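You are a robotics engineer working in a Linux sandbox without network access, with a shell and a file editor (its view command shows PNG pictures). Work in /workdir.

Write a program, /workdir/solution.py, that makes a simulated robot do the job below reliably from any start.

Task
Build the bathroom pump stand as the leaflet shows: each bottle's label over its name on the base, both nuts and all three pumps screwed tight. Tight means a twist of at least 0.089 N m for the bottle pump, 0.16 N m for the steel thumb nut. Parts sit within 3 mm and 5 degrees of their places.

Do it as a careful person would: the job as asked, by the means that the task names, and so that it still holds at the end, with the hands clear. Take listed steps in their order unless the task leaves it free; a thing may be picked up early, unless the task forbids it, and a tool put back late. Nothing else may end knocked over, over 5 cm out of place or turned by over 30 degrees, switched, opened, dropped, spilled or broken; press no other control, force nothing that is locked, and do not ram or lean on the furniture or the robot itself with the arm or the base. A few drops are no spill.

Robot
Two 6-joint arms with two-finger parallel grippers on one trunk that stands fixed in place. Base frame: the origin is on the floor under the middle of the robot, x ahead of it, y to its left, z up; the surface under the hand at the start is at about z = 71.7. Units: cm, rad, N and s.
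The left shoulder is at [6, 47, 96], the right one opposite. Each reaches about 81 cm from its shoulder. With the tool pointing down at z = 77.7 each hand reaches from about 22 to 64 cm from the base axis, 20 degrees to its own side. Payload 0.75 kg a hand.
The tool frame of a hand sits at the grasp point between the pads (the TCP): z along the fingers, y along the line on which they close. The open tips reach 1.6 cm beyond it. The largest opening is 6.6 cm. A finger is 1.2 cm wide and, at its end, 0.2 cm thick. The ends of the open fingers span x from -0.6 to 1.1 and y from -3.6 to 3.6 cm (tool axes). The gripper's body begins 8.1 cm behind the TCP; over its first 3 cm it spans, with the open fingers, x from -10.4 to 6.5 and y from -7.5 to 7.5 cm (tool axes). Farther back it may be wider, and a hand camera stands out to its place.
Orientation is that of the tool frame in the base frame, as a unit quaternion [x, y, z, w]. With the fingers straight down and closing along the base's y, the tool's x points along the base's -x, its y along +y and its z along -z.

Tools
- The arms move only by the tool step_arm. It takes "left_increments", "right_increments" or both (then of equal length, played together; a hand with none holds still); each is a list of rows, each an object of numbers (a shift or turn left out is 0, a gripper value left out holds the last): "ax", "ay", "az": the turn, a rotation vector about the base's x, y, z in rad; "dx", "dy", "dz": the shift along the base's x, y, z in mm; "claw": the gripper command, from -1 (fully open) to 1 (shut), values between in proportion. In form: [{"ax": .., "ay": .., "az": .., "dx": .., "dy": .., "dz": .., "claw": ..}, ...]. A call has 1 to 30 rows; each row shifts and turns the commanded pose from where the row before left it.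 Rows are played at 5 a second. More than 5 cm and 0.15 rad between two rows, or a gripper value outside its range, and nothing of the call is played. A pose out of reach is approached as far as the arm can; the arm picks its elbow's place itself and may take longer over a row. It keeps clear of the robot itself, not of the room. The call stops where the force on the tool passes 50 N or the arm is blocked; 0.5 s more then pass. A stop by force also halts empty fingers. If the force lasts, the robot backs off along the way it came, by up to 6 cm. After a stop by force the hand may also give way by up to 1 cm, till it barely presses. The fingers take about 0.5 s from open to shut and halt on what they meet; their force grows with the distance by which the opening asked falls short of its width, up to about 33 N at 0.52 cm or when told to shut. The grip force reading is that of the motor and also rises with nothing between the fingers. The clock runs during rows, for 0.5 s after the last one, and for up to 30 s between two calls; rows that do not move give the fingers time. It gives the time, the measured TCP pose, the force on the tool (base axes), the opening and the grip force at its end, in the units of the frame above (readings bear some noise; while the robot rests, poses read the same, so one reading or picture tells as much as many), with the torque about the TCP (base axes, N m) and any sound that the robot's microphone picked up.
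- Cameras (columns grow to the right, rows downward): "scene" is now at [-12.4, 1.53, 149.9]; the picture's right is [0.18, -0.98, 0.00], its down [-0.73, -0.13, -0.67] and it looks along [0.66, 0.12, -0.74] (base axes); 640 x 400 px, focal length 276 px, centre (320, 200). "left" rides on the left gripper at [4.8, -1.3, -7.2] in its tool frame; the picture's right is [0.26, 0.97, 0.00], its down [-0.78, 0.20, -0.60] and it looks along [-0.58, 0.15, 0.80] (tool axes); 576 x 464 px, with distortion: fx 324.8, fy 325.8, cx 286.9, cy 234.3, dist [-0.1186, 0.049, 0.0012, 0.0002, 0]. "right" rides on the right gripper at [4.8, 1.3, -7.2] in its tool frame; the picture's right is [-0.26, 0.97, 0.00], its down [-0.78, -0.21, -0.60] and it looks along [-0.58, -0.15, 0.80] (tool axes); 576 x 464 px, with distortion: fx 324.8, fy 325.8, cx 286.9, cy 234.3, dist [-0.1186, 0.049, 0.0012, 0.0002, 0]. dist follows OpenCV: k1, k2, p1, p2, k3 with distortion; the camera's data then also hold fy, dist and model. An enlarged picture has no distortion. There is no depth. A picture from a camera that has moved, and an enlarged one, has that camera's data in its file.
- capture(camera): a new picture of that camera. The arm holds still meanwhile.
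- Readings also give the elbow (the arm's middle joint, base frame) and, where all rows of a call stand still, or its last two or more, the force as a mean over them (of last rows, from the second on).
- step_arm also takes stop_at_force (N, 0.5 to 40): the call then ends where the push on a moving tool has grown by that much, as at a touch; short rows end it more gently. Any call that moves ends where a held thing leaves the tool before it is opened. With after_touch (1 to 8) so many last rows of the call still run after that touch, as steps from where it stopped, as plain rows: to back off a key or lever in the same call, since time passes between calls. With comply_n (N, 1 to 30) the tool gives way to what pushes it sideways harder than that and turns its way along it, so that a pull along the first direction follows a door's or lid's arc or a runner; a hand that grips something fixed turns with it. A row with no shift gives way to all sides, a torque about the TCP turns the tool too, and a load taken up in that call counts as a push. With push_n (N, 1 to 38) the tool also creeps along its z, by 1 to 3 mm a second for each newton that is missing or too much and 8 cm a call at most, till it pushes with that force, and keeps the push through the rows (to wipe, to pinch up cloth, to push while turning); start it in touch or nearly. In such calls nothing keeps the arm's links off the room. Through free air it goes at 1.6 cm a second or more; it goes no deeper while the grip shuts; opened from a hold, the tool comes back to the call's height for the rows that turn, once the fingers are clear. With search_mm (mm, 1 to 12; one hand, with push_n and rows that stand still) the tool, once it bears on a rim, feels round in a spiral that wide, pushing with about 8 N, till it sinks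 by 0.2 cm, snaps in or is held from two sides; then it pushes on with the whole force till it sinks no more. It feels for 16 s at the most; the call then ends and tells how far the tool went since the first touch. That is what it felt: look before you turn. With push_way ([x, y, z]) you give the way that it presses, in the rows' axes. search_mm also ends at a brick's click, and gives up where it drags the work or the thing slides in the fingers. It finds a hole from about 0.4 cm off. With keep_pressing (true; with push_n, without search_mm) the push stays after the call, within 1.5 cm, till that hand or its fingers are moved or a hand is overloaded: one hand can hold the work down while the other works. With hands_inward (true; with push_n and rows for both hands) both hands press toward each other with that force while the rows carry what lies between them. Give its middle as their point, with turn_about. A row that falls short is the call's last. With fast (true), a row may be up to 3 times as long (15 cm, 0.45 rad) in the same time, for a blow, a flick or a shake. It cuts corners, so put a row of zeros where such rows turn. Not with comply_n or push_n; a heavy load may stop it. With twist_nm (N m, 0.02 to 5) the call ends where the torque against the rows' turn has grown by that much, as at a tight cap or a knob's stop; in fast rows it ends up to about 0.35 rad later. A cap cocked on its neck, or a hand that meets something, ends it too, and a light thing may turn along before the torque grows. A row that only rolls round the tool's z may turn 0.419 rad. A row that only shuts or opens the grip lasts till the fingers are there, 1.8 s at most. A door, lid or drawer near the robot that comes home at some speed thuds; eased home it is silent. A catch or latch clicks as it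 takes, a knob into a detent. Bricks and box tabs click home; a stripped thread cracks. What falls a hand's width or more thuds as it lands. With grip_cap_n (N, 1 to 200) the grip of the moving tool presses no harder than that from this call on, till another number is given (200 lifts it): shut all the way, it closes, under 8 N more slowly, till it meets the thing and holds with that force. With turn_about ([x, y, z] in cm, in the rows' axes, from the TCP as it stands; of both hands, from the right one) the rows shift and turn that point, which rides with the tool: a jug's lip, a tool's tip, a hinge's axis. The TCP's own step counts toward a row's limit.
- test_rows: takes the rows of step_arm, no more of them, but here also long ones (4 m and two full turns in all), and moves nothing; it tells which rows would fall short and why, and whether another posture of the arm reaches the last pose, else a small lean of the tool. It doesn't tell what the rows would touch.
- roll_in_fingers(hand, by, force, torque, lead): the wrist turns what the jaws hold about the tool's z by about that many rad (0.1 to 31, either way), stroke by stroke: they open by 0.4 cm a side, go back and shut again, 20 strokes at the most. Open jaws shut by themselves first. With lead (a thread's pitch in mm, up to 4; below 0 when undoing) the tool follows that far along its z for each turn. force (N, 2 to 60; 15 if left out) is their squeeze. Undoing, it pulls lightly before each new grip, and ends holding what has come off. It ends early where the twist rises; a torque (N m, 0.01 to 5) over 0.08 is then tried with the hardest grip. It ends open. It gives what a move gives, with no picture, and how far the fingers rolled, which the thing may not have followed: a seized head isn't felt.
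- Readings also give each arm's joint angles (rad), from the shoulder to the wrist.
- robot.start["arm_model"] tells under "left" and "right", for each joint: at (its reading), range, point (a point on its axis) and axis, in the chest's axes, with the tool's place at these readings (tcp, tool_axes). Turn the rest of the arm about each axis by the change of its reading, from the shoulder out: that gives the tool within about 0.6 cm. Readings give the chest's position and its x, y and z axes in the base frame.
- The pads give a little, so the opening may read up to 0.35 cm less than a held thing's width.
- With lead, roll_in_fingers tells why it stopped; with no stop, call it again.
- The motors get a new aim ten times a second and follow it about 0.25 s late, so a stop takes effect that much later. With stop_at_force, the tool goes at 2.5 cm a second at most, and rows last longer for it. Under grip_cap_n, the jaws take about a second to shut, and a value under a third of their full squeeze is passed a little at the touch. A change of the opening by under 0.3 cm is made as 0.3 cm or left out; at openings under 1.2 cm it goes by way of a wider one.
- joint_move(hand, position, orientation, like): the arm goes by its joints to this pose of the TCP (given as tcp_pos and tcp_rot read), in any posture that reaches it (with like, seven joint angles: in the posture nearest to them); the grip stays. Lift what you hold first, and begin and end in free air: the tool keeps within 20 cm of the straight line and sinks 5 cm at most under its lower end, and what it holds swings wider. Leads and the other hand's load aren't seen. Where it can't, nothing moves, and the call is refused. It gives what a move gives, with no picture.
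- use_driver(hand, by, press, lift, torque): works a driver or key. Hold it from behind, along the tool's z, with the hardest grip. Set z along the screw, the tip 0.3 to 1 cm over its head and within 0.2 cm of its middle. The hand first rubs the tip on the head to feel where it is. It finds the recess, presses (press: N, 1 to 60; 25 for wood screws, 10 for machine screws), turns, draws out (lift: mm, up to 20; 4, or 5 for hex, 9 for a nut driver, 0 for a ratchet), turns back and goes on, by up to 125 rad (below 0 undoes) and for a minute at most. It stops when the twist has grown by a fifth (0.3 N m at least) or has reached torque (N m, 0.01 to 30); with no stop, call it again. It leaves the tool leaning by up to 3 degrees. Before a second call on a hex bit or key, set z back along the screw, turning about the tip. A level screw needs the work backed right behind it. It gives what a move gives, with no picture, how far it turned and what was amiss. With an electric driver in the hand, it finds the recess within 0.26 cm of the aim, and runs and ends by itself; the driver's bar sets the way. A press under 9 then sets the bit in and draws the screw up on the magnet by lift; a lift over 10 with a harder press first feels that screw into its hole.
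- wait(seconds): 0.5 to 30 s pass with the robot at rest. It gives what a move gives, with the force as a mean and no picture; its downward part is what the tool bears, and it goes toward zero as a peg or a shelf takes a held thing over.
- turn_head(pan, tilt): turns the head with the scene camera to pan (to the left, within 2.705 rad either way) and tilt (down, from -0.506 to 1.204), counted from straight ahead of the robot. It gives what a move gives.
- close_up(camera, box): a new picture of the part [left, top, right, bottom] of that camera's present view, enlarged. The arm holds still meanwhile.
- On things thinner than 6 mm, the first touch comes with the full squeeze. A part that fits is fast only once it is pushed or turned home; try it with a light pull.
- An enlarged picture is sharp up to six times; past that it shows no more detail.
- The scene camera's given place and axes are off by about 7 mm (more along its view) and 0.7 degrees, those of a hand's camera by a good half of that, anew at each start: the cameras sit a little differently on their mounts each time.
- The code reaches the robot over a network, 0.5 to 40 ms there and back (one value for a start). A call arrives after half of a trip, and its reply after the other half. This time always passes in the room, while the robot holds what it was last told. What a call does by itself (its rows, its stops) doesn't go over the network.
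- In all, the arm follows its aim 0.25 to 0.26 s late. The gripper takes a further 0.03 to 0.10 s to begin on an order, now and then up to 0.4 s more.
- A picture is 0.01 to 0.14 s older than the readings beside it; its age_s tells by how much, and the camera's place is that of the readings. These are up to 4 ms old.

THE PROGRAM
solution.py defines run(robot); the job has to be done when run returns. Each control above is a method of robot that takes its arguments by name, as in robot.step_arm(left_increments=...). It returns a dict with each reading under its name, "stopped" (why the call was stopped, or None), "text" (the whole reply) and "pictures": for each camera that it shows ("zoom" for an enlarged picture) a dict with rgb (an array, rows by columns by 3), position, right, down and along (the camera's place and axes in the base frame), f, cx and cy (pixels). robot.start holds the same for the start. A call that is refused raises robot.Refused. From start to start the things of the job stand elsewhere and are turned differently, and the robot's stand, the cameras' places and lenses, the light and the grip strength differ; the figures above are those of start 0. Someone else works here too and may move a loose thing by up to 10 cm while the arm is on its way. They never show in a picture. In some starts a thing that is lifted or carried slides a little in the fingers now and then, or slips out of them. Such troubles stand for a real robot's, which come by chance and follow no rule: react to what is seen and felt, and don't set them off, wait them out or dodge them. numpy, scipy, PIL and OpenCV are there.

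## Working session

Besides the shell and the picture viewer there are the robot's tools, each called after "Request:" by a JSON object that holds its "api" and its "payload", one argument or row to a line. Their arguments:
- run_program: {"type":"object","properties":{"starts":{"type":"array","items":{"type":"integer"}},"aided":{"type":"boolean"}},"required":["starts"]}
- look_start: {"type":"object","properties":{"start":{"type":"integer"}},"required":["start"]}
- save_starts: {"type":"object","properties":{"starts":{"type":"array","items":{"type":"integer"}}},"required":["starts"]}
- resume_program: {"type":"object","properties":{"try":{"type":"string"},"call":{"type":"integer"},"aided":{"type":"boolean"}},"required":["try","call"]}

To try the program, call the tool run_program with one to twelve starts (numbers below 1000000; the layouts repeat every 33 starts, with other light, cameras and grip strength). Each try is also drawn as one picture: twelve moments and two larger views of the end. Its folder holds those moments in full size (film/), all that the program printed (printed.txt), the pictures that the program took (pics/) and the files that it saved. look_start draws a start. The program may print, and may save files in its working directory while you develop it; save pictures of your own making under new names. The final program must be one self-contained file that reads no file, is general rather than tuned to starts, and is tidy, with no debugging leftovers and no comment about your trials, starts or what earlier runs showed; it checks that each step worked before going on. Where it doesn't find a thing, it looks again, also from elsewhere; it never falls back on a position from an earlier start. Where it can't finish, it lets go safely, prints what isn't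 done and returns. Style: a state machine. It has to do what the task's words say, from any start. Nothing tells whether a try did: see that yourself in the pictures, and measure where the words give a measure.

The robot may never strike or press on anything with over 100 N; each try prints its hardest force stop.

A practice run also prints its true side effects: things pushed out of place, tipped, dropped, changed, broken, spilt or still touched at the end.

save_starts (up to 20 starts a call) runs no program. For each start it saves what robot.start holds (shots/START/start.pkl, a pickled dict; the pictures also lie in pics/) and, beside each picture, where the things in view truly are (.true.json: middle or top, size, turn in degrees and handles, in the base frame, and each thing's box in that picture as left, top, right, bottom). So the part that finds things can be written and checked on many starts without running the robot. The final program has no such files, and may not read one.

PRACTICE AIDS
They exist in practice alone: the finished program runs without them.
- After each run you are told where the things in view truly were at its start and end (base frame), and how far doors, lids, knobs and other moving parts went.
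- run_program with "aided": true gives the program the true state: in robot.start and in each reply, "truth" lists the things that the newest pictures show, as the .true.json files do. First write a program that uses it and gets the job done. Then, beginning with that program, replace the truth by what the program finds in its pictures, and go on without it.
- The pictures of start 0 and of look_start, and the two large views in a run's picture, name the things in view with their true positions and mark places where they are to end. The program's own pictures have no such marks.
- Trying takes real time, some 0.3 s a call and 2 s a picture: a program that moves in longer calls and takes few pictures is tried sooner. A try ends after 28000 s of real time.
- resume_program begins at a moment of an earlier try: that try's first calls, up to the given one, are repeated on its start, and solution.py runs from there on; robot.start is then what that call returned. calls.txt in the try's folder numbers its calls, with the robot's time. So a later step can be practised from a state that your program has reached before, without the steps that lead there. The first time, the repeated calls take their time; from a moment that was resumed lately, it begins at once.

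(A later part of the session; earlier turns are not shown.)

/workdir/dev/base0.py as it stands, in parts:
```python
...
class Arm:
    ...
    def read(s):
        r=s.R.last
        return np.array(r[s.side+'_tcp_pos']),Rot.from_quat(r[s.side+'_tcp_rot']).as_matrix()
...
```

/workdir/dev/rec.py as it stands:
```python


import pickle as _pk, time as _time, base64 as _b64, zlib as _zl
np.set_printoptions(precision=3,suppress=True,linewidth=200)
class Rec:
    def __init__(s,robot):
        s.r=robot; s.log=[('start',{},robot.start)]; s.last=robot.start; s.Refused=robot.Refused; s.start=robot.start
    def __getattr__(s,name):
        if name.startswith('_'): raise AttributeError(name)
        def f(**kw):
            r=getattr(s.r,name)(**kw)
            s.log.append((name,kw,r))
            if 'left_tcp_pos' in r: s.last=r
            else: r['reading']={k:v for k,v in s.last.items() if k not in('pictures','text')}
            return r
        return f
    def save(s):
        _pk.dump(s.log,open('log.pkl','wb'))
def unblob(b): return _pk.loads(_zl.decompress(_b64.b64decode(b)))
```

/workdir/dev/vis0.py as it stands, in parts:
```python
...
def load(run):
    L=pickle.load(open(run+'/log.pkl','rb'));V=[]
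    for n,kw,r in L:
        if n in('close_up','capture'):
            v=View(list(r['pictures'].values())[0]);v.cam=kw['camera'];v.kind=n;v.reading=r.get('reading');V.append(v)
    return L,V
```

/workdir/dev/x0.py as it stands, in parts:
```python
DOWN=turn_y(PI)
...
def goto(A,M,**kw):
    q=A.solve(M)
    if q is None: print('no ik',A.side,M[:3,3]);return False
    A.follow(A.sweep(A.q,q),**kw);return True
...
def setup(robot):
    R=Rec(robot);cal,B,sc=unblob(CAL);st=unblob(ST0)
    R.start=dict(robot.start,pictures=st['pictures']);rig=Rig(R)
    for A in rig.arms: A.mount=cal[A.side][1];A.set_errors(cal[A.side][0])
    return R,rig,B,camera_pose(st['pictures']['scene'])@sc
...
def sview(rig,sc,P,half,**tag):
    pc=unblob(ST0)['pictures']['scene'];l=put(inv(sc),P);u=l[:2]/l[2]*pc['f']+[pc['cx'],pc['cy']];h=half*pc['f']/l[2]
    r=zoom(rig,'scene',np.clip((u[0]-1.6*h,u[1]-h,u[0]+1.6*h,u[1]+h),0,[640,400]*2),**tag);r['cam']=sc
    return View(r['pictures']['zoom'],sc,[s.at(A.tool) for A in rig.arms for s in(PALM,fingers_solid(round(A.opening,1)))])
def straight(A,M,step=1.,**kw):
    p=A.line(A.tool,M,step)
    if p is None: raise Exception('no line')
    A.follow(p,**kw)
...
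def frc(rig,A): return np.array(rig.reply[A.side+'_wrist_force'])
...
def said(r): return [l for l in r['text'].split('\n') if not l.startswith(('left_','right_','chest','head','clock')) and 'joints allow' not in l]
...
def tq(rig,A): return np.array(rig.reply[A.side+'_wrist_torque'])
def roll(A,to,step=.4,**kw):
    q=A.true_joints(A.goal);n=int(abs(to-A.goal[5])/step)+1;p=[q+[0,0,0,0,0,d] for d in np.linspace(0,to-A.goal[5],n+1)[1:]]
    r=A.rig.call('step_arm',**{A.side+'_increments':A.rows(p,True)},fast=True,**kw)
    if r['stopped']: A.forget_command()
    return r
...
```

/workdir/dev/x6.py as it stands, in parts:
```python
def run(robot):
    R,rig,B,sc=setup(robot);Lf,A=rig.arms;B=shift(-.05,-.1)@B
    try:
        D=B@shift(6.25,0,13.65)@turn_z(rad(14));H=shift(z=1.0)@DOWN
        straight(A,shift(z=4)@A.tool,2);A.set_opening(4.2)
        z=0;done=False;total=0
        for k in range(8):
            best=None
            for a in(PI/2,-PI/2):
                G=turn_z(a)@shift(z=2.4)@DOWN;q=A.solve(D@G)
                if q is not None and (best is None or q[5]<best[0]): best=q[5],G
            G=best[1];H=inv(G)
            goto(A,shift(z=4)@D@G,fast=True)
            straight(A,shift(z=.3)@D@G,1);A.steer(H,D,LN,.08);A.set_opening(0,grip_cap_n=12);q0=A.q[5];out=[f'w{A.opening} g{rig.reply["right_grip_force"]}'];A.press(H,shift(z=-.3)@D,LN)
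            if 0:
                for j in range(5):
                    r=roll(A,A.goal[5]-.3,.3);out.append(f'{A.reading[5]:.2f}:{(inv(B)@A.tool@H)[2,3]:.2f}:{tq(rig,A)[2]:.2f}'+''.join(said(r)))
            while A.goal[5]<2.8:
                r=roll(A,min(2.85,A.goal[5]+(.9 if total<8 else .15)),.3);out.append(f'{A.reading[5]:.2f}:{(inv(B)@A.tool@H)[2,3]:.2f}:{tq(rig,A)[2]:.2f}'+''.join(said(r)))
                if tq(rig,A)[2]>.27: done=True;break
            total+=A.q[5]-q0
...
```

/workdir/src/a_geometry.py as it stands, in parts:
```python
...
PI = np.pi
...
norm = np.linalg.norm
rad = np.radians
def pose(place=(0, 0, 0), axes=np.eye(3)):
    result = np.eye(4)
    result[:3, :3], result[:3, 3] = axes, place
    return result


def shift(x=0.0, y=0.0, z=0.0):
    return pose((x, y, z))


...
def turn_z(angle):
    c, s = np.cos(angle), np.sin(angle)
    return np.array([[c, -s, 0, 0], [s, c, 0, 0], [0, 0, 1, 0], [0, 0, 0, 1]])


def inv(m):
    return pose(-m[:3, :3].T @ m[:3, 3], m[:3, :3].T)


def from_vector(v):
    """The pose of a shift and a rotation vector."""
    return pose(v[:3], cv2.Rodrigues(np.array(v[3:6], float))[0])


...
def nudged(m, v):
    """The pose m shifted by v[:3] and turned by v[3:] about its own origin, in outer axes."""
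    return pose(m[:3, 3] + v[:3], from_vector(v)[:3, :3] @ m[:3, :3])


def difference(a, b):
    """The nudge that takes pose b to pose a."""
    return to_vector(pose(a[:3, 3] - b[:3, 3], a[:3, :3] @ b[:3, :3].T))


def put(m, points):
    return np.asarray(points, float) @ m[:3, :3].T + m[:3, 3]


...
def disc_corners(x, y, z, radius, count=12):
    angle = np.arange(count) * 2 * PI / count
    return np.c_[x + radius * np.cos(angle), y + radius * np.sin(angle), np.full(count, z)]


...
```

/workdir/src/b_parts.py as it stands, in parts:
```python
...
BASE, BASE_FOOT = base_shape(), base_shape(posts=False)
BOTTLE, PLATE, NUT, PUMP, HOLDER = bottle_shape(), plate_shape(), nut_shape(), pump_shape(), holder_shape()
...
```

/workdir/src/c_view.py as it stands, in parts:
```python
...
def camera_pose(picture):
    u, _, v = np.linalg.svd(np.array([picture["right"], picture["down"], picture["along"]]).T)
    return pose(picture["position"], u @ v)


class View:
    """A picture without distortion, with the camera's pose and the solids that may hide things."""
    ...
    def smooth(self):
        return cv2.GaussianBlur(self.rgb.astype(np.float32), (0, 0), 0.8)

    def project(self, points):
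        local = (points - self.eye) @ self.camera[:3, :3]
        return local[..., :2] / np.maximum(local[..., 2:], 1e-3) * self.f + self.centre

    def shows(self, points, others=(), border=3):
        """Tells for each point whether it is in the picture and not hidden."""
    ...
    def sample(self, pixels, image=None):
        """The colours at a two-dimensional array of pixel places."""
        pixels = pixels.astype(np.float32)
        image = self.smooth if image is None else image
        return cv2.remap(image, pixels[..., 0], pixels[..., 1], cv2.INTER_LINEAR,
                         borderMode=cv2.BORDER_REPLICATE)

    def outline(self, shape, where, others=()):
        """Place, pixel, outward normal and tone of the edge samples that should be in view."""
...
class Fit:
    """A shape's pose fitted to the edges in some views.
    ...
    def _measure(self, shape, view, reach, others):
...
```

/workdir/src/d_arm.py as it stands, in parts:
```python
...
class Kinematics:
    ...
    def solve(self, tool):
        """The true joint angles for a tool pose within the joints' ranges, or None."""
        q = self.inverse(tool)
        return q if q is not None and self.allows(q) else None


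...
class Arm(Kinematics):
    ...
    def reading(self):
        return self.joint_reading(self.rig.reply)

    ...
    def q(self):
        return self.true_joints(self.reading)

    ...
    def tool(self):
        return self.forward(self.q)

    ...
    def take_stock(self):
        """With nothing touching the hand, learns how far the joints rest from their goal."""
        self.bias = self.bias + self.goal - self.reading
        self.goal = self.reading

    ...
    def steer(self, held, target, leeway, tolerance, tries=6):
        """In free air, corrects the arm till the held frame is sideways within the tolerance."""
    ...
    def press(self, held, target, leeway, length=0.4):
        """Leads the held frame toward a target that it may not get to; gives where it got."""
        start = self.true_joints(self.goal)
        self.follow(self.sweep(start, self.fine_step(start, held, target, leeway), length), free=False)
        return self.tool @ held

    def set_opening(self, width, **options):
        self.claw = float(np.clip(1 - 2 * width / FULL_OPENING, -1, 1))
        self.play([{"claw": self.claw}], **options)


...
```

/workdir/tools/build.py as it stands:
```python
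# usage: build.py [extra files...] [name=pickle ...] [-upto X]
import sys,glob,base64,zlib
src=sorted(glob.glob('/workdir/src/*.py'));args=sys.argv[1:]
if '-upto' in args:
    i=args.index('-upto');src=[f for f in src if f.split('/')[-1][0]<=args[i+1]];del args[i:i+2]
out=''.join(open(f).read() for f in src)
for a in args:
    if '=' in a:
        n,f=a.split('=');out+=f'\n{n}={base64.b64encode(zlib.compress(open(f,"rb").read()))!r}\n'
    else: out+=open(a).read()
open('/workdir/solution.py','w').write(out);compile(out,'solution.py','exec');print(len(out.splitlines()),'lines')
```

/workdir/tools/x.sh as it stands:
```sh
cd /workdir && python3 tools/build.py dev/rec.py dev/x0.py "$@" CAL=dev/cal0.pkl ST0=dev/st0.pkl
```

```bash
cd /workdir && ls runs/025_start0 runs/025_start0/film; cat dev/jt.py; python3 - <<'E'
exec(open('/workdir/dev/lib.py').read())
L=pickle.load(open('runs/025_start0/log.pkl','rb'))
for i,(n,kw,r) in enumerate(L):
    if 'right_tcp_pos' in r: print(i,len(kw.get('right_increments',[])),r['right_tcp_pos'],np.array(r['right_joint angles'])[[3,4,5,6]],r['right_gripper_width'],r['right_wrist_force'],r['right_wrist_torque'])
E
```

```text
runs/025_start0:
calls.txt
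film
film.png
log.pkl
printed.txt
solution.py

runs/025_start0/film:
00_362s.png
01_362s.png
02_382s.png
03_382s.png
04_382s.png
05_382s.png
06_402s.png
07_402s.png
08_402s.png
09_402s.png
10_418s.png
11_418s.png
exec(open('/workdir/dev/lib.py').read())
def joints(run,side,start=None):
    L=pickle.load(open(run+'/log.pkl','rb'));st=L[0][2];K=Kinematics(side,st);out=[]
    M=K.tool_reading(st);q0=K.joint_reading(st);M=K.nominal(q0-SAG*weight_on_joints(q0))
    for i,(n,kw,r) in enumerate(L):
        if n=='step_arm' and side+'_increments' in kw:
            P=[]
            for row in kw[side+'_increments']:
                M=nudged(M,np.array([row.get(k,0) for k in('dx','dy','dz','ax','ay','az')])*(.1,.1,.1,1,1,1));P.append(K.inverse(M))
            out.append((i,np.array(P),K.joint_reading(r),r))
    return K,out
if __name__=='__main__':
    K,out=joints(sys.argv[1],sys.argv[2]);pa=pq=None
    for i,P,q,r in out:
        a=P[-1]
        if pa is not None and int(sys.argv[3])<=i<=int(sys.argv[4]):
            f=lambda x:' '.join(f'{v*1e3:6.1f}' if abs(v)<.1 else f'{v*1e3:6.0f}' for v in x)
            print(f'{i:3d} {len(P):2d}',f(a-pa),'|',f(q-pq),'|',f(q-a-SAG*weight_on_joints(q)))
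        pa,pq=a,q
0 0 [34.55, -2.54, 91.43] [1.29  0.815 1.309 1.34 ] 4.45 [1.9, 1.0, -4.8] [0.16, -0.1, -0.01]
1 4 [34.83, -2.35, 96.24] [1.213 0.794 1.384 1.421] 4.45 [0.8, 0.2, -5.8] [0.18, -0.1, -0.03]
2 1 [34.91, -2.27, 96.61] [1.206 0.794 1.386 1.422] 4.13 [8.6, 7.0, -1.1] [0.05, 0.04, 0.09]
3 30 [30.22, 0.76, 92.06] [ 0.983  0.122  1.47  -1.934] 4.13 [-3.8, -6.9, -0.6] [-0.05, 0.12, -0.14]
4 5 [29.81, 1.3, 91.96] [ 0.965  0.023  1.47  -2.379] 4.13 [-5.9, -13.4, -1.6] [0.05, 0.08, -0.16]
5 5 [29.97, 1.29, 88.12] [ 1.089  0.028  1.311 -2.368] 4.13 [0.8, 0.7, 3.8] [-0.13, 0.01, 0.13]
6 2 [29.99, 1.56, 87.78] [ 1.089  0.035  1.297 -2.368] 4.13 [-4.7, -8.8, 1.4] [-0.14, 0.0, -0.01]
7 1 [30.01, 1.64, 87.65] [ 1.086  0.037  1.295 -2.368] 2.96 [-6.1, -12.1, 0.9] [0.21, -0.17, -0.01]
8 2 [30.09, 1.73, 87.64] [ 1.086  0.035  1.29  -2.368] 2.96 [3.5, 5.1, 6.0] [-0.18, 0.21, 0.0]
9 4 [30.14, 1.58, 87.63] [ 1.086  0.049  1.293 -1.48 ] 2.96 [-0.1, -2.5, -2.4] [0.11, -0.23, 0.19]
10 4 [30.14, 1.6, 87.55] [ 1.098  0.059  1.281 -0.59 ] 2.96 [5.3, 9.2, 4.9] [-0.31, -0.2, 0.15]
11 4 [30.12, 1.59, 87.48] [1.117 0.059 1.258 0.304] 2.96 [5.8, 9.3, 4.1] [-0.47, -0.22, 0.18]
12 4 [30.03, 1.63, 87.44] [1.131 0.054 1.243 1.213] 2.96 [0.5, 3.0, 0.5] [-0.09, -0.02, 0.15]
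13 4 [30.04, 1.66, 87.36] [1.133 0.033 1.239 2.129] 2.96 [2.3, 6.3, -1.0] [-0.06, 0.09, 0.11]
14 3 [30.06, 1.57, 87.35] [1.127 0.024 1.248 2.852] 2.96 [-4.8, -10.1, -4.8] [0.23, -0.25, 0.08]
15 1 [29.89, 1.51, 87.4] [1.124 0.031 1.258 2.854] 4.17 [-4.4, -7.7, -2.1] [0.01, -0.15, 0.11]
16 4 [30.07, 1.77, 91.34] [1.025 0.028 1.379 2.854] 4.17 [-0.2, -0.6, -4.6] [0.06, -0.11, -0.05]
17 26 [29.91, 1.61, 91.85] [ 1.019  0.068  1.398 -0.307] 4.17 [-6.5, -9.9, -1.9] [0.04, -0.1, -0.13]
18 6 [29.97, 1.29, 87.34] [ 1.101  0.028  1.293 -0.291] 4.17 [1.6, 0.4, 3.1] [-0.04, 0.12, 0.12]
19 2 [29.96, 1.56, 87.51] [ 1.096  0.033  1.29  -0.291] 4.17 [-5.6, -11.9, -0.9] [0.01, -0.03, -0.06]
20 2 [30.09, 1.7, 87.36] [ 1.094  0.03   1.278 -0.291] 4.17 [-0.9, -2.6, 2.4] [-0.05, 0.09, -0.02]
21 2 [30.01, 1.63, 87.34] [ 1.096  0.031  1.283 -0.291] 4.17 [2.3, 2.4, 0.3] [0.03, -0.09, 0.01]
22 1 [29.93, 1.47, 87.32] [ 1.096  0.035  1.29  -0.291] 3.0 [-3.7, -7.3, 0.1] [0.11, -0.21, -0.1]
23 2 [29.94, 1.46, 87.3] [ 1.096  0.033  1.29  -0.291] 2.96 [-0.3, 1.0, 6.0] [-0.11, 0.15, -0.04]
24 4 [29.97, 1.61, 87.26] [1.105 0.03  1.274 0.604] 2.96 [1.5, 2.9, 4.5] [-0.09, 0.08, 0.15]
25 4 [29.88, 1.57, 87.18] [1.121 0.014 1.258 1.517] 2.96 [3.1, 4.8, 3.4] [-0.11, 0.09, 0.11]
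26 4 [29.88, 1.52, 87.14] [1.112 0.003 1.269 2.428] 3.0 [-2.3, -5.8, 0.8] [-0.14, 0.33, 0.14]
27 2 [29.91, 1.54, 87.1] [1.098 0.002 1.285 2.871] 3.0 [-5.0, -10.5, -0.6] [0.24, 0.27, 0.11]
28 1 [29.93, 1.53, 87.11] [ 1.096 -0.002  1.285  2.875] 4.17 [2.9, 5.0, 1.0] [-0.1, 0.07, 0.0]
29 4 [30.02, 1.56, 90.41] [ 1.009 -0.005  1.4    2.873] 4.17 [-0.3, 1.6, -4.6] [0.09, 0.05, -0.13]
30 26 [29.82, 1.18, 91.2] [ 1.035  0.065  1.398 -0.29 ] 4.17 [-3.3, -3.8, -4.6] [0.07, -0.03, -0.11]
31 5 [29.92, 2.57, 90.91] [ 1.065  0.049  1.299 -0.271] 4.21 [2.8, 3.3, 28.0] [-0.51, 0.87, 0.13]
32 2 [29.92, 2.55, 90.87] [ 1.058  0.03   1.307 -0.265] 4.21 [-14.5, -22.7, 42.8] [-0.4, 1.06, -0.11]
33 2 [29.9, 2.65, 91.02] [ 1.056  0.028  1.306 -0.265] 4.17 [3.7, 9.2, 3.4] [-0.18, 0.08, 0.0]
```

View /workdir/runs/025_start0/film.png

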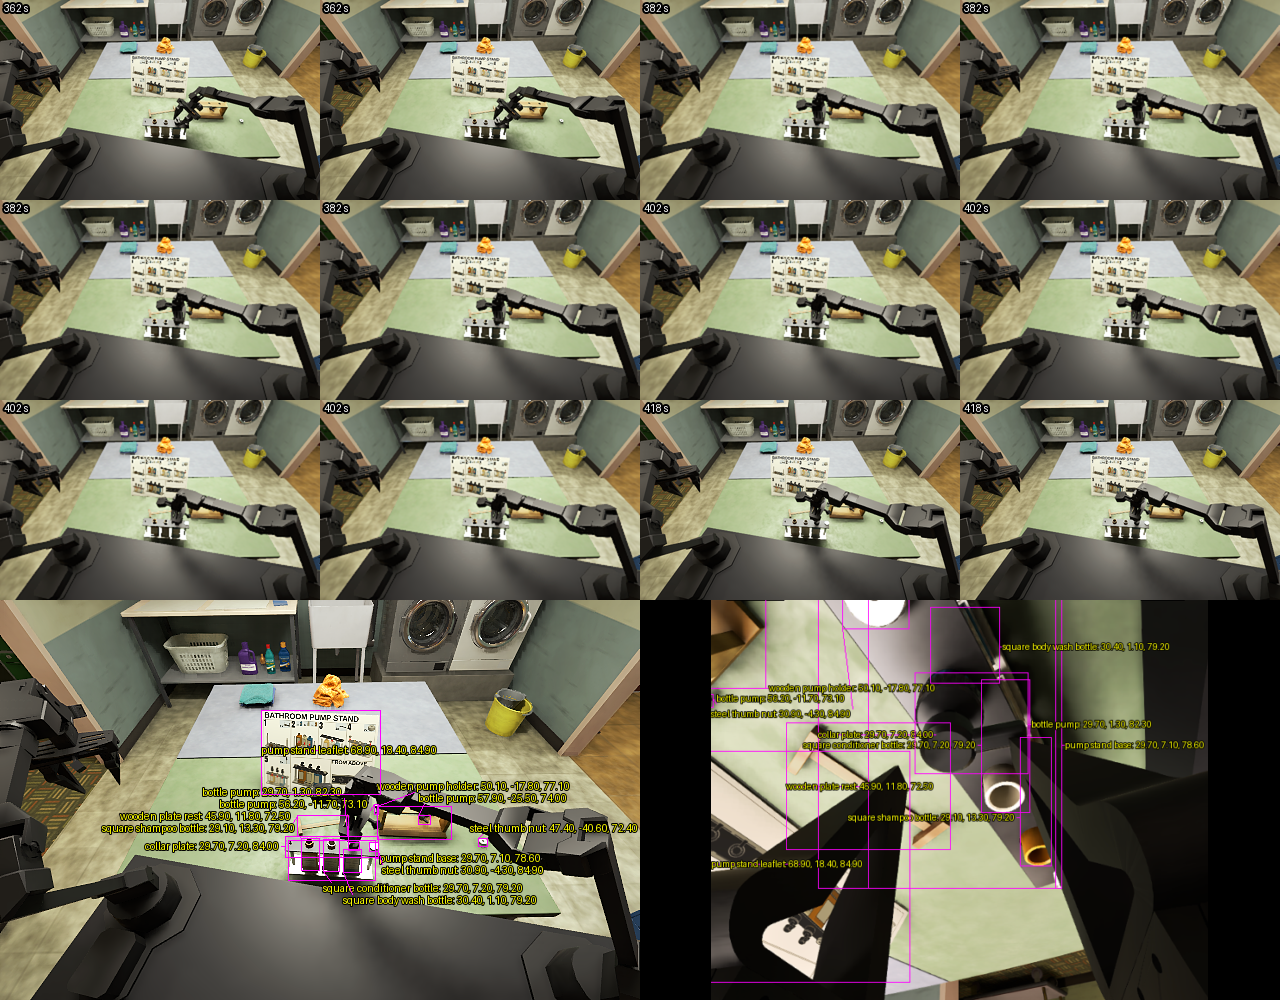

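```bash
cd /workdir && sed -i 's/shift(z=4)@D@G/shift(z=5)@D@G/; s/straight(A,shift(z=4)@A.tool,2)$/straight(A,shift(z=5.3)@A.tool,2)/' dev/x6.py && sh tools/x.sh dev/x6.py
```

```text
890 lines
```

Request:
{"api": "resume_program", "payload": {
  "try": "022_start0",
  "call": 251
}}

```text
start 0: the program ran to its end; ended at 486 s after 111 calls; force stops 0; side effects: pumps pump2 is still touched; picture: runs/026_start0/film.png
truly, at the start (base frame, cm): pump stand base middle [29.8, 7.2, 78.6], turned -84.0 degrees; square shampoo bottle middle [28.3, 34.5, 78.4], turned -80.0 degrees; square conditioner bottle middle [38.4, 39.9, 78.4], turned 166.0 degrees; square body wash bottle middle [48.0, 53.6, 78.4], turned 44.0 degrees; collar plate middle [45.9, 11.8, 73.5], turned -69.0 degrees; bottle pump middle [57.9, -25.5, 74.0], turned -126.0 degrees; bottle pump middle [56.2, -11.7, 73.1], turned -173.0 degrees; bottle pump middle [35.0, -13.7, 73.1], turned 141.0 degrees; steel thumb nut middle [47.4, -40.6, 72.4], turned 93.0 degrees; steel thumb nut middle [30.1, -32.4, 72.4], turned -94.0 degrees; wooden pump holder middle [50.1, -17.8, 77.1], turned -82.0 degrees; wooden plate rest middle [45.9, 11.8, 72.5], turned -69.0 degrees; pump stand leaflet middle [68.9, 18.4, 84.9], turned -85.0 degrees
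truly, at the end (base frame, cm): pump stand base middle [29.7, 7.2, 78.6], turned -84.0 degrees; square shampoo bottle middle [29.1, 13.4, 79.2], turned -84.0 degrees; square conditioner bottle middle [29.7, 7.2, 79.2], turned -84.0 degrees; square body wash bottle middle [30.4, 1.1, 79.2], turned -83.0 degrees; collar plate middle [29.7, 7.2, 84.0], turned -84.0 degrees; bottle pump middle [57.9, -25.5, 74.0], turned -126.0 degrees; bottle pump middle [56.2, -11.7, 73.1], turned -173.0 degrees; bottle pump middle [29.8, 0.7, 81.9], turned -58.0 degrees; steel thumb nut middle [30.9, -4.3, 84.9], turned 71.0 degrees; wooden plate rest middle [45.9, 11.8, 72.5], turned -69.0 degrees; wooden pump holder middle [50.1, -17.8, 77.1], turned -82.0 degrees; pump stand leaflet middle [68.9, 18.4, 84.9], turned -85.0 degrees
w2.96 g10.2 -1.48:13.55:0.13 -0.59:13.46:0.12 0.31:13.37:0.10 1.22:13.32:0.12 2.13:13.30:0.08 2.85:13.25:0.13 14 total 5.210375447807934
w2.96 g9.5 0.59:13.42:0.08 1.50:13.38:0.13 2.42:13.35:0.08 2.87:13.33:0.12 28 total 8.37671074159174
w2.96 g9.6 -0.13:13.21:0.12 0.02:13.20:0.14 0.17:13.19:0.12 0.32:13.18:0.12 0.47:13.18:0.13 0.62:13.15:0.10 0.78:13.15:0.14 0.93:13.14:0.10 1.08:13.12:0.14 1.23:13.11:0.14 1.38:13.11:0.12 1.53:13.09:0.12 1.69:13.09:0.12 1.84:13.08:0.13 1.99:13.09:0.12 2.15:13.09:0.10 2.30:13.10:0.13 2.45:13.09:0.12 2.60:13.09:0.14 2.74:13.09:0.18 2.88:13.07:0.14 58 total 11.534642590423758
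w2.96 g9.4 -0.11:13.14:0.13 0.03:13.14:0.13 0.18:13.11:0.15 0.33:13.10:0.17 0.48:13.08:0.16 0.64:13.07:0.21 0.79:13.06:0.19 0.93:13.09:0.40 78 total 12.727303699462684
cap12 g10.4 0.31 0.97:0.38 1.01:0.37 1.06:0.35 1.10:0.38 1.14:0.42
cap20 g19.5 0.41 1.17:0.62 1.21:0.61 1.26:0.52 1.30:0.46 1.34:0.48
cap200 g32.2 0.49 1.36:0.87 1.39:0.99 1.43:1.17 1.48:1.10 1.52:1.08
1.51:0.22 1.50:-0.19 1.47:-0.18 1.44:-0.15 1.41:-0.15 1.38:-0.19 1.35:-0.20 1.32:-0.17 1.29:-0.19 1.26:-0.22
```

```bash
cd /workdir && cat > dev/x7.py <<'E'
def run(robot):
    R,rig,B,sc=setup(robot);Lf,A=rig.arms;B=shift(-.05,-.1)@B
    try:
        D=B@shift(6.25,0,13.65)@turn_z(rad(14));H=shift(z=1.0)@DOWN
        straight(A,shift(z=4)@A.tool,2);A.set_opening(4.2)
        z=0;done=False;total=0
        for k in range(8):
            best=None
            for a in(PI/2,-PI/2):
                G=turn_z(a)@shift(z=2.4)@DOWN;q=A.solve(D@G)
                if q is not None and (best is None or (q[5]<best[0])==(k>0)): best=q[5],G
            G=best[1];H=inv(G)
            goto(A,shift(z=5)@D@G,fast=True)
            straight(A,shift(z=.3)@D@G,1);A.steer(H,D,LN,.08);A.set_opening(0,grip_cap_n=15);out=[f'w{A.opening} g{rig.reply["right_grip_force"]}']
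            if k==0:
                for z in(.4,.8,1.2,1.6):
                    e=A.press(H,shift(z=z)@D,LN);out.append(f'up{(inv(B)@e)[2,3]:.2f}:{frc(rig,A)[2]}'+''.join(said(rig.reply)));sview(rig,sc,put(D,(0,0,-3)),8,what='held')
                for j in range(5):
                    r=roll(A,A.goal[5]-.3,.3);out.append(f'{A.reading[5]:.2f}:{(inv(B)@A.tool@H)[2,3]:.2f}:{tq(rig,A)[2]:.2f}'+''.join(said(r)))
                D=pose(D[:3,3],(D@turn_z(1.5))[:3,:3]);sview(rig,sc,put(D,(0,0,-3)),8,what='held')
            q0=A.q[5];e=A.press(H,shift(z=-.3)@D,LN);out.append(f'down{(inv(B)@e)[2,3]:.2f}')
            while A.goal[5]<2.8:
                r=roll(A,min(2.85,A.goal[5]+(.9 if total+A.q[5]-q0<9 else .3)),.3);out.append(f'{A.reading[5]:.2f}:{(inv(B)@A.tool@H)[2,3]:.2f}:{tq(rig,A)[2]:.2f}'+''.join(said(r)))
                if tq(rig,A)[2]>.27: done=True;break
            total+=A.q[5]-q0
            print(' '.join(out),len(R.log)-1,'total',total)
            if done: break
            D=pose(put(B,(6.25,0,(inv(B)@A.tool@H)[2,3])),(D@turn_z(q0-A.q[5]))[:3,:3])
            A.set_opening(4.2);A.take_stock();straight(A,shift(z=5.3)@A.tool,2)
        A.set_opening(4.2);A.take_stock();straight(A,shift(z=5.3)@A.tool,2)
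        sview(rig,sc,put(D,(0,0,-3)),8,what='held')
    finally:
        R.save()
E
sh tools/x.sh dev/x7.py
```

```text
886 lines
```

Request:
{"api": "resume_program", "payload": {
  "try": "022_start0",
  "call": 251
}}

```text
start 0: the program ran to its end; ended at 462 s after 80 calls; force stops 0; side effects: none; picture: runs/027_start0/film.png
truly, at the start (base frame, cm): pump stand base middle [29.8, 7.2, 78.6], turned -84.0 degrees; square shampoo bottle middle [28.3, 34.5, 78.4], turned -80.0 degrees; square conditioner bottle middle [38.4, 39.9, 78.4], turned 166.0 degrees; square body wash bottle middle [48.0, 53.6, 78.4], turned 44.0 degrees; collar plate middle [45.9, 11.8, 73.5], turned -69.0 degrees; bottle pump middle [57.9, -25.5, 74.0], turned -126.0 degrees; bottle pump middle [56.2, -11.7, 73.1], turned -173.0 degrees; bottle pump middle [35.0, -13.7, 73.1], turned 141.0 degrees; steel thumb nut middle [47.4, -40.6, 72.4], turned 93.0 degrees; steel thumb nut middle [30.1, -32.4, 72.4], turned -94.0 degrees; wooden pump holder middle [50.1, -17.8, 77.1], turned -82.0 degrees; wooden plate rest middle [45.9, 11.8, 72.5], turned -69.0 degrees; pump stand leaflet middle [68.9, 18.4, 84.9], turned -85.0 degrees
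truly, at the end (base frame, cm): pump stand base middle [29.7, 7.0, 78.6], turned -84.0 degrees; square shampoo bottle middle [29.2, 13.2, 79.2], turned -84.0 degrees; square conditioner bottle middle [29.7, 7.0, 79.2], turned -85.0 degrees; square body wash bottle middle [30.3, 0.8, 79.2], turned -85.0 degrees; collar plate middle [29.7, 7.0, 84.0], turned -84.0 degrees; bottle pump middle [57.9, -25.5, 74.0], turned -126.0 degrees; bottle pump middle [56.2, -11.7, 73.1], turned -173.0 degrees; bottle pump middle [30.5, 0.1, 81.9], turned 14.0 degrees; steel thumb nut middle [47.4, -40.6, 72.4], turned 93.0 degrees; steel thumb nut middle [30.8, -4.5, 84.9], turned 70.0 degrees; wooden plate rest middle [45.9, 11.8, 72.5], turned -69.0 degrees; wooden pump holder middle [50.1, -17.8, 77.1], turned -82.0 degrees; pump stand leaflet middle [68.9, 18.4, 84.9], turned -85.0 degrees
w2.96 g12.8 up13.72:0.0 up13.88:-3.1 up13.98:-5.5 up14.67:-2.9 0.48:14.70:-0.11 0.18:14.93:-0.12 -0.13:14.99:-0.11 -0.43:15.44:-0.11 -0.72:15.40:-0.12 down13.61 0.17:13.55:0.13 1.07:13.52:0.05 1.98:13.48:0.08 2.87:13.42:0.15 30 total 3.586987493907671
w2.96 g12.5 down13.51 0.61:13.44:0.10 1.53:13.39:0.15 2.43:13.35:0.14 2.86:13.33:0.17 42 total 6.73528279620596
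w2.96 g12.9 down13.11 0.62:13.00:0.10 1.53:12.96:0.12 2.44:12.94:0.11 2.74:12.94:0.10 2.87:12.95:0.17 59 total 9.887617495882823
w2.96 g12.5 down12.63 0.03:12.62:0.20 0.33:12.59:0.09 0.64:12.58:0.13 0.93:12.55:0.10 1.24:12.53:0.14 1.54:12.52:0.13 1.85:12.52:0.13 2.14:12.53:0.15 2.45:12.51:0.18 2.74:12.49:0.54 77 total 12.890724336295397
```

```bash
cd /workdir
cat dev/m_cal.py | sed -n 1,48p; cat dev/e4.py; python3 - <<'E'
import pickle
L=pickle.load(open('runs/007_start1/log.pkl','rb'))
for t in L[0][2]['truth']: print({k:v for k,v in t.items() if k not in('boxes',)})
print([ (n,kw.get('box')) for n,kw,r in L])
print(L[-1][2].keys())
E
```

```text
from vis0 import *
import sys
names='th px pr zs sr st pitch rim fo fi wi hx hy lx l0 l1'.split()
g0=np.array([.62,11.6,.59,11.99,.285,.2,6.25,2.65,2.715,2.51,2.39,12.79,3.3,2.1,.97,2.38])
def base(g,pockets=True):
    th,px,pr,zs,sr,st,pitch,rim,fo,fi,wi,hx,hy,lx,l0,l1=g
    m=Model();m.box((-12.7,-3.3,0),(12.7,3.3,th));m.rect(0,0,hx,hy,th,30,14,1)
    for s in(-1,1):
        m.cyl(s*px,0,th,zs,pr);m.cyl(s*px,0,zs,13.8,st);m.limb(s*px,0,th+1,zs,pr,16);m.limb(s*px,0,zs,13.6,sr,4)
        m.circle(s*px,0,zs,pr,24,1);m.circle(s*px,0,13.8,st,12,1)
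    for k in(-1,0,1):
        c=k*pitch
        if pockets:
            m.rect(c,0,fo,fo,rim,8,8,1);m.rect(c,0,fi,fi,rim,6,6,-1);m.rect(c,0,wi,wi,th,4,4,1)
            if k: m.rect(c,(l0+l1)/2,lx,(l1-l0)/2,th+.03,6,3,-1)
        for s in(-1,1):
            m.box((c+s*2.53-.14,-2.67,th),(c+s*2.53+.14,2.67,rim-.1));m.box((c-2.67,s*2.53-.14,th),(c+2.67,s*2.53+.14,rim-.1))
    return m
def multi(v,m,M,rng,n,sig=.015,L=70):
    best=None
    for k in range(n):
        Mk=M@ex(np.r_[rng.normal(0,sig*15,3),rng.normal(0,sig,3)]*(k>0))
        if k<3: d,s=coarse(v,m,Mk,L);M0=T(rv([-d[1]/v.f,d[0]/v.f,0]))@Mk
        else: M0=best[1]@ex(np.r_[rng.normal(0,.05,3),rng.normal(0,sig,3)])
        x,info=fit(lambda x:[(v,m,M0@ex(x))],np.zeros(6),lambda x:x/[1,1,1,.1,.1,.1],Ls=(16,12,8,6,4,3,2))
        if best is None or info['inl']>best[0]: best=(info['inl'],M0@ex(x))
    return best
def getviews(run):
    L,V=load(run);b=[t for t in L[0][2]['truth'] if t['name']=='pump stand base'][0]
    B=T(rv([0,0,np.radians(b['yaw'])]),np.array(b['centre'])-[0,0,6.9])
    V=V[1:]
    for side in('left','right'):
        W=[v for v in V if v.cam==side];mask=np.percentile([v.rgb.max(2) for v in W],70,axis=0)<55
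        mask=cv2.dilate(cv2.morphologyEx(mask.astype(np.uint8),cv2.MORPH_OPEN,np.ones((7,7))),np.ones((15,15)))>0
        for v in W: v.mask=mask
    return L,V,B
if __name__=='__main__':
    run=sys.argv[1];L,V,B=getviews(run);m=base(g0);rng=np.random.default_rng(0);Ms=[];qs=[]
    for v in V:
        q,M=multi(v,m,inv(v.T)@B,rng,9);Ms.append(M);qs.append(q)
    print(np.round(qs,2));pickle.dump((Ms,qs),open(run+'/Ms.pkl','wb'))
    use=[i for i in range(len(V)) if qs[i]>np.median(qs)][:14]
    free=[0,2,3,4,5,6,7,8,9,10,11,12,13,14,15]
    def G(x): g=g0.copy();g[free]+=x[:len(free)];return g
    def fn(x):
        m=base(G(x));return [(V[i],m,Ms[i]@ex(x[len(free)+6*k:][:6])) for k,i in enumerate(use)]
    x,info=fit(fn,np.zeros(len(free)+6*len(use)),lambda x:x/1.,Ls=(3,3,2,2,2,1.5,1.5))
    print(dict(zip(names,G(x).round(2).tolist())),round(info['inl'],3))
def run(robot):
    R=Rec(robot); rng=np.random.default_rng(1)
    b=[t for t in robot.start['truth'] if t['name']=='pump stand base'][0];B=np.array(b['centre'])-[0,0,2]
    arms={s:JArm(R,s) for s in('left','right')}
    try:
        home=np.array([-.3,-.5,2.0,0,1.6,0])
        for A in arms.values(): A.goq(home)
        R.close_up(camera='scene',box=[0,0,640,400])
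        pc=R.log[-1][2]['pictures']['zoom'];d=B-pc['position'];u=np.array([d@pc['right'],d@pc['down']])/(d@pc['along'])*pc['f']+[pc['cx'],pc['cy']]
        R.close_up(camera='scene',box=[u[0]-64,u[1]-40,u[0]+64,u[1]+40])
        for side,A in arms.items():
            n=0
            while n<22:
                M=ori(rng.uniform(-180,180),rng.uniform(-55,40),rng.uniform(-35,35));p=look(R,A,B,M,rng.uniform(36,46),(288,130))
                c=[q for q in ik(side,H(M,p),A.chest) if q[4]>.35 and abs(q[3])<1.7]
                if not c or p[2]<B[2]+22 or p[0]<15 or p[0]>48: continue
                if min(fk(side,A.qc+(c[0]-A.qc)*t,A.chest)[2,3] for t in np.linspace(0,1,10))<B[2]+19: continue
                n+=1;A.goq(c[0])
                R.close_up(camera=side,box=[288-161,0,288+161,260])
                for k in range(2):
                    A.goq(A.qc+rng.normal(0,1,6)*[.015,.02,.015,.03,.02,.03])
            A.goq(np.array([A.qc[0],-.2,1.6,0,1.6,0]));A.goq(home)
    finally:
        R.save()
{'name': 'pump stand base', 'centre': [27.5, 16.5, 77.9], 'size': [25.6, 6.8, 13.8], 'yaw': 90.0, 'tilt': 0, 'foot_top_z': [71.0, 84.9]}
{'name': 'square shampoo bottle', 'centre': [50.3, 46.6, 77.7], 'size': [4.6, 4.6, 13.4], 'yaw': 113.0, 'tilt': 0, 'foot_top_z': [71.0, 84.4]}
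{'name': 'square conditioner bottle', 'centre': [38.0, 14.7, 77.7], 'size': [4.6, 4.6, 13.4], 'yaw': 85.0, 'tilt': 0, 'foot_top_z': [71.0, 84.4]}
{'name': 'square body wash bottle', 'centre': [33.4, 35.5, 77.7], 'size': [4.6, 4.6, 13.4], 'yaw': -136.0, 'tilt': 0, 'foot_top_z': [71.0, 84.4]}
{'name': 'collar plate', 'centre': [47.2, 3.0, 72.9], 'size': [25.6, 4.8, 0.5], 'yaw': -85.0, 'tilt': 0, 'foot_top_z': [72.6, 73.1]}
{'name': 'bottle pump', 'centre': [29.2, -19.6, 72.9], 'size': [3.0, 4.4, 14.2], 'yaw': 95.0, 'tilt': 98, 'foot_top_z': [69.9, 75.9]}
{'name': 'bottle pump', 'centre': [32.9, -0.8, 72.3], 'size': [3.0, 4.4, 14.2], 'yaw': 37.0, 'tilt': 90, 'foot_top_z': [70.0, 74.5]}
{'name': 'bottle pump', 'centre': [24.4, -7.1, 72.3], 'size': [3.0, 4.4, 14.2], 'yaw': -175.0, 'tilt': 90, 'foot_top_z': [70.0, 74.5]}
{'name': 'steel thumb nut', 'centre': [53.3, -12.8, 71.7], 'size': [2.4, 2.4, 1.4], 'yaw': 59.0, 'tilt': 0, 'foot_top_z': [71.0, 72.4]}
{'name': 'steel thumb nut', 'centre': [29.6, -20.6, 71.7], 'size': [2.4, 2.4, 1.4], 'yaw': -4.0, 'tilt': 0, 'foot_top_z': [71.0, 72.4]}
{'name': 'wooden plate rest', 'centre': [47.2, 3.0, 71.8], 'size': [19.2, 6.4, 1.6], 'yaw': -85.0, 'tilt': 0, 'foot_top_z': [71.0, 72.6]}
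{'name': 'wooden pump holder', 'centre': [51.7, -28.1, 76.4], 'size': [22.4, 9.0, 10.8], 'yaw': -89.0, 'tilt': 0, 'foot_top_z': [71.0, 81.8]}
{'name': 'pump stand leaflet', 'centre': [66.5, 13.4, 84.3], 'size': [42.0, 19.3, 26.5], 'yaw': -88.0, 'tilt': 0, 'foot_top_z': [71.0, 97.5]}
[('start', None), ('step_arm', None), ('step_arm', None), ('step_arm', None), ('step_arm', None), ('turn_head', None), ('capture', None), ('close_up', [62.424407843125834, 109.90891928517611, 242.26440784312584, 222.3089192851761]), ('close_up', [164.64150006264396, 109.90891928517611, 344.48150006264393, 222.3089192851761]), ('close_up', [266.85859228216214, 109.90891928517611, 446.69859228216217, 222.3089192851761]), ('close_up', [369.07568450168026, 109.90891928517611, 548.9156845016803, 222.3089192851761]), ('close_up', [62.424407843125834, 153.12304345826885, 242.26440784312584, 265.52304345826883]), ('close_up', [164.64150006264396, 153.12304345826885, 344.48150006264393, 265.52304345826883]), ('close_up', [266.85859228216214, 153.12304345826885, 446.69859228216217, 265.52304345826883]), ('close_up', [369.07568450168026, 153.12304345826885, 548.9156845016803, 265.52304345826883])]
dict_keys(['stopped', 'text', '3.56 times; it has an f, cx and cy of its own', 'truth', 'pictures', 'real', 'reading'])
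```

```bash
cd /workdir && cat > dev/sv.py <<'E'
exec(open('/workdir/dev/lib.py').read())
SHORT={'pump stand base':'base','square shampoo bottle':'sh','square conditioner bottle':'co','square body wash bottle':'bw','collar plate':'pl','bottle pump':'pu','steel thumb nut':'nut','wooden plate rest':'rest','wooden pump holder':'hold','pump stand leaflet':'leaf'}
def survey(s,fix=True):
    run=glob.glob(f'/workdir/runs/00[78]_start{s}')[0];L=pickle.load(open(run+'/log.pkl','rb'));T={}
    for n,kw,r in L:
        for t in r.get('truth',[]):
            k=SHORT.get(t['name']);
            if k and not any(norm(np.array(o['centre'])-t['centre'])<.8 for o in T.setdefault(k,[])): T[k].append(t)
    V=[View(r['pictures']['zoom'],camera_pose(r['pictures']['zoom'])) for n,kw,r in L if n=='close_up']
    f=f'/workdir/dev/cache/cam{s}.pkl'
    if fix and os.path.exists(f):
        for v in V: v.camera=pickle.load(open(f,'rb'))
    return V,T,L
def foot(t): return pose(t['centre'])@turn_z(rad(t['yaw']))@shift(z=-t['size'][2]/2)
def coarse(V,items,R=16):
    best=np.zeros((2*R+1,2*R+1));d=np.arange(-R,R+1)
    for v in V:
        gx,gy=(cv2.Sobel(cv2.GaussianBlur(v.smooth.sum(2),(0,0),1),cv2.CV_32F,*a)/24 for a in((1,0),(0,1)))
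        for sh,M in items:
            P,u,n,t=v.outline(sh,M)
            if not len(P): continue
            U=u[:,None]+np.stack(np.meshgrid(d,d),-1).reshape(-1,2)
            g=abs(v.sample(U,gx)*n[:,:1]+v.sample(U,gy)*n[:,1:]);best+=(g/(g+8)).sum(0).reshape(best.shape)
    j,i=np.unravel_index(best.argmax(),best.shape);return d[i],d[j]
if __name__=='__main__':
    os.makedirs('dev/cache',exist_ok=True)
    for s in range(20):
        V,T,L=survey(s,False);items=[(sh,foot(t)) for k,sh in(('base',BASE),('pl',PLATE),('sh',BOTTLE),('co',BOTTLE),('bw',BOTTLE),('hold',HOLDER),('nut',NUT)) for t in T.get(k,[]) if t['tilt']<3]
        dx,dy=coarse(V,items,26);C0=V[0].camera;C=C0@from_vector([0,0,0,dy/V[0].f,-dx/V[0].f,0])
        for reach in(12,8,6,4,3,2):
            for v in V: v.camera=C
            Hh=np.diag(1/np.square([.7,.7,.7,.012,.012,.012]));g=Hh@difference(C0,C);q=[]
            for sh,M in items:
                f=Fit(sh,M,V,[1e3]*6,(),);f.pose=M
                for v in V:
                    m=f._measure(sh,v,reach,())
                    if m:
                        sl,off,st=m;r=M[:3,3]-C[:3,3];J=-np.c_[sl[:,:3],sl[:,3:]+np.cross(r,sl[:,:3])];w=.05*st/(1+(off/(.3*reach))**2)**2
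                        Hh+=J.T@(J*w[:,None]);g+=J.T@(w*off);q.append((abs(off)<1)&(st>.3))
            C=nudged(C,np.linalg.solve(Hh,g))
        print(s,dx,dy,difference(C,C0),np.concatenate(q).mean().round(2),{k:len(v) for k,v in T.items() if k in('pu','nut','leaf','hold')},foot(T['base'][0])[2,3].round(2));pickle.dump(C,open(f'dev/cache/cam{s}.pkl','wb'))
E
OMP_NUM_THREADS=1 python3 dev/sv.py
```

```text
0 11 0 [0.586 0.073 0.215 0.013 0.006 0.001] 0.82 {'pu': 3, 'nut': 2, 'hold': 1, 'leaf': 1} 71.7
1 -1 1 [ 0.099  0.084 -0.889  0.003 -0.004 -0.005] 0.63 {'pu': 3, 'nut': 2, 'hold': 1, 'leaf': 1} 71.0
2 3 -8 [-1.432  0.129  0.371  0.003  0.001 -0.003] 0.75 {'pu': 3, 'nut': 2, 'hold': 1, 'leaf': 1} 71.7
3 -3 6 [-0.455 -0.429  0.609  0.002 -0.007 -0.001] 0.81 {'pu': 3, 'nut': 2, 'hold': 1, 'leaf': 1} 72.5
4 9 -5 [-0.254 -0.222  0.225  0.016  0.006 -0.002] 0.84 {'pu': 3, 'nut': 2, 'hold': 1} 71.6
5 -1 -15 [ 0.22   0.039 -0.25   0.004  0.016 -0.007] 0.79 {'pu': 3, 'nut': 2, 'hold': 1, 'leaf': 1} 72.6
6 7 10 [-0.832  0.223  0.386  0.004 -0.015  0.002] 0.78 {'pu': 3, 'nut': 2, 'hold': 1, 'leaf': 1} 72.5
7 -4 -5 [-0.485 -0.045  0.093 -0.004  0.002 -0.001] 0.76 {'pu': 3, 'nut': 2, 'leaf': 1} 71.9
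8 7 -7 [-1.152  0.177  0.022  0.009 -0.    -0.004] 0.76 {'pu': 3, 'nut': 2, 'hold': 1, 'leaf': 1} 72.9
9 -5 11 [ 1.035 -0.414 -0.592 -0.001 -0.007  0.001] 0.64 {'pu': 3, 'nut': 2, 'hold': 1} 71.3
10 -14 2 [-0.492 -0.901  0.039 -0.015 -0.007  0.008] 0.63 {'pu': 3, 'nut': 2, 'hold': 1} 71.2
11 1 -4 [-0.248 -0.052 -1.203  0.001 -0.006  0.001] 0.83 {'pu': 3, 'nut': 2, 'leaf': 1, 'hold': 1} 73.0
12 -14 3 [ 0.683 -1.147 -0.527 -0.    -0.001 -0.005] 0.69 {'pu': 3, 'nut': 2, 'leaf': 1, 'hold': 1} 71.7
13 -9 -6 [-0.614 -0.056  0.592 -0.006  0.005 -0.008] 0.78 {'pu': 3, 'nut': 2, 'hold': 1, 'leaf': 1} 72.4
14 8 -1 [ 0.517  0.005 -0.981  0.002 -0.     0.013] 0.69 {'pu': 3, 'nut': 2, 'hold': 1, 'leaf': 1} 72.7
15 -8 8 [ 0.276 -0.747  0.261 -0.    -0.005 -0.001] 0.76 {'pu': 3, 'nut': 2, 'leaf': 1, 'hold': 1} 71.2
16 6 -3 [ 0.028 -0.028  0.503  0.009  0.007 -0.001] 0.7 {'pu': 3, 'nut': 2, 'hold': 1, 'leaf': 1} 72.3
17 -14 -5 [-0.591 -0.37   0.658 -0.008  0.005 -0.01 ] 0.74 {'pu': 3, 'nut': 2, 'hold': 1, 'leaf': 1} 71.2
18 -2 -17 [-1.383 -0.419  0.753 -0.002  0.013  0.004] 0.71 {'pu': 3, 'nut': 1, 'hold': 1, 'leaf': 1} 71.3
19 -11 1 [-0.417 -0.644  0.08  -0.007 -0.005  0.001] 0.72 {'pu': 3, 'nut': 2, 'hold': 1, 'leaf': 1} 71.9
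```

```bash
cd /workdir && cat > dev/s_col.py <<'E'
__name__='x';exec(open('/workdir/dev/sv.py').read())
def col(V,P,ref):
    out=[]
    for v in V:
        ok=v.shows(P)
        if ok.any(): out.append(v.sample(v.project(P[ok])[None])[0]/v.tab)
    c=np.median(np.vstack(out),0) if out else np.ones(3)*np.nan
    return f'{np.log(c[0]/c[1])*100:4.0f}{np.log(c[2]/c[1])*100:5.0f}{np.log(c[1])*100:5.0f}'
print('   table        |','|'.join(f'{k:14s}' for k in'base nut plate wood orange cream blue leaf'.split()))
for s in range(20):
    V,T,L=survey(s);z=foot(T['base'][0])[2,3]
    G=np.array([[x,y,z] for x in range(25,70,2) for y in range(-45,55,2)],float)
    for v in V:
        c=v.sample(v.project(G[v.shows(G)])[None])[0];g=2*c[:,1]/(c[:,0]+c[:,2]+10);v.tab=np.median(c[g>np.median(g)],0)
    row=[col(V,put(foot(T['base'][0]),[[x,y,.62] for x in(-10,10) for y in(-2,0,2)]),0),col(V,np.vstack([put(foot(t),disc_corners(0,0,1.4,.8)) for t in T['nut']]),0),col(V,put(foot(T['pl'][0]),[[x,0,.5] for x in(-9,-3,3,9)]),0),
      col(V,put(foot(T['hold'][0]),[[x,y,10.7] for x in(-9,-3,3,9) for y in(-1,1)]),0) if 'hold' in T else ' '*14]+[col(V,put(foot(T[k][0]),[[x,y,z] for x in(-1,1) for y in(-1,1) for z in(3,7,10)]),0) for k in('sh','co','bw')]
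    print(f'{s:2d}',' '.join(f'{a:3.0f}' for a in V[5].tab),' |','|'.join(row))
E
OMP_NUM_THREADS=1 python3 dev/s_col.py
```

```text
   table        | base          |nut           |plate         |wood          |orange        |cream         |blue          |leaf          
 0 175 187 137  |    7   31   32|   7   26   32|  12   22  -39|  23  -13    9|  62  -43  -84|  16   -6  -23| -60   35 -108
 1 140 162 118  |   12   29   38|   7   20   26|  10   16   -1|  18    6   26|  39  -53  -95|  14   -6  -44| -31   30 -102
 2 176 165 120  |   -2   24   26|  -4   22   26|  12   19  -63|  -1   -0    4|   9  -54  -80|  11   -0  -82| -46   30  -49
 3 179 204 160  |    6   23   13|  11   21   14|  11   15  -44|  21   -3    5|  59 -103 -132|  20   -1  -41| -71   32  -63
 4 185 177 136  |   -5   25   34|  -5   24   34|  10   17  -36|   6  -14   22|  45  -69 -123|  15    1  -15| -26    5  -72
 5 164 157 132  |   -3   13   44|  -3   12   41|  10   10   -8|  11   -8   26|  36  -88 -104|  11  -15  -30| -40   22 -129
 6 140 144 103  |   -1   21   48|  -1   20   47|  12   18  -29|  18  -24   30|  44  -64 -103|  15  -12  -60| -49   36  -34
 7 157 158 118  |    1   27   42|   1   27   42|  14   22  -18|              |  55  -67  -80|  18    5  -25| -35   32  -79
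 8 131 141 112  |    6   22   47|   4   21   44|   9   12  -41|  20  -11   18|  34  -78 -120|   9   -2   -9| -43   40  -94
 9 121 143 100  |   14   32   47|  15   27   46|  18   26  -42|  26   -2   31|  18  -18  -42|  18   -3  -69| -39   55  -29
10 141 144 104  |    3   25   36|   1   25   38|  10    8  -15|  15  -19   18|  59 -180 -146|  13  -35  -69| -66   13 -131
11 144 155 136  |    7   11   48|   6   11   50|   8   14   -9|  18   -9   38|  46  -99  -90|   5  -16  -68| -69   34 -179
12 110 133  92  |   18   33   55|  11   27   48|  18   25  -29|  40  -22  -74|  22   -7    3|  25   15  -29| -40   34  -91
13 165 172 142  |    4   18   40|   4   18   40|   9   16   -8|  16   -5   14|  33  -95 -116|  10  -12  -85| -47   33 -144
14 168 188 136  |   11   32   31|   9   24   31|  14   19  -15|  21   -6   23|  41  -72  -87|  16  -10  -32| -26    1  -92
15 132 139 105  |    8   20   58|   8   21   60|  14   18  -31|  27  -12   32|  54  -67  -70|   8   19   59| -46   29   30
16 148 167 125  |   13   12  -15|  15   10   29|  15   13  -37|  19   -3   22|  39 -100  -28|  16  -19  -66|   0    8   11
17 199 200 143  |   -1   33   21|  -3   30   21|   9   18  -40|   2  -10   18|  55  -78 -143|  14  -10  -86| -62   34  -84
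18 169 198 154  |   12   24   24|  10   20   21|  12   18  -47|  26   -8    1|  54  -14 -134|  12  -12  -66| -57   10 -146
19 211 215 188  |    2   13   15|   2   13   15|   6   11  -17|  -0    1    8|  48  -86 -149|  13  -27  -66| -65   17 -119
```

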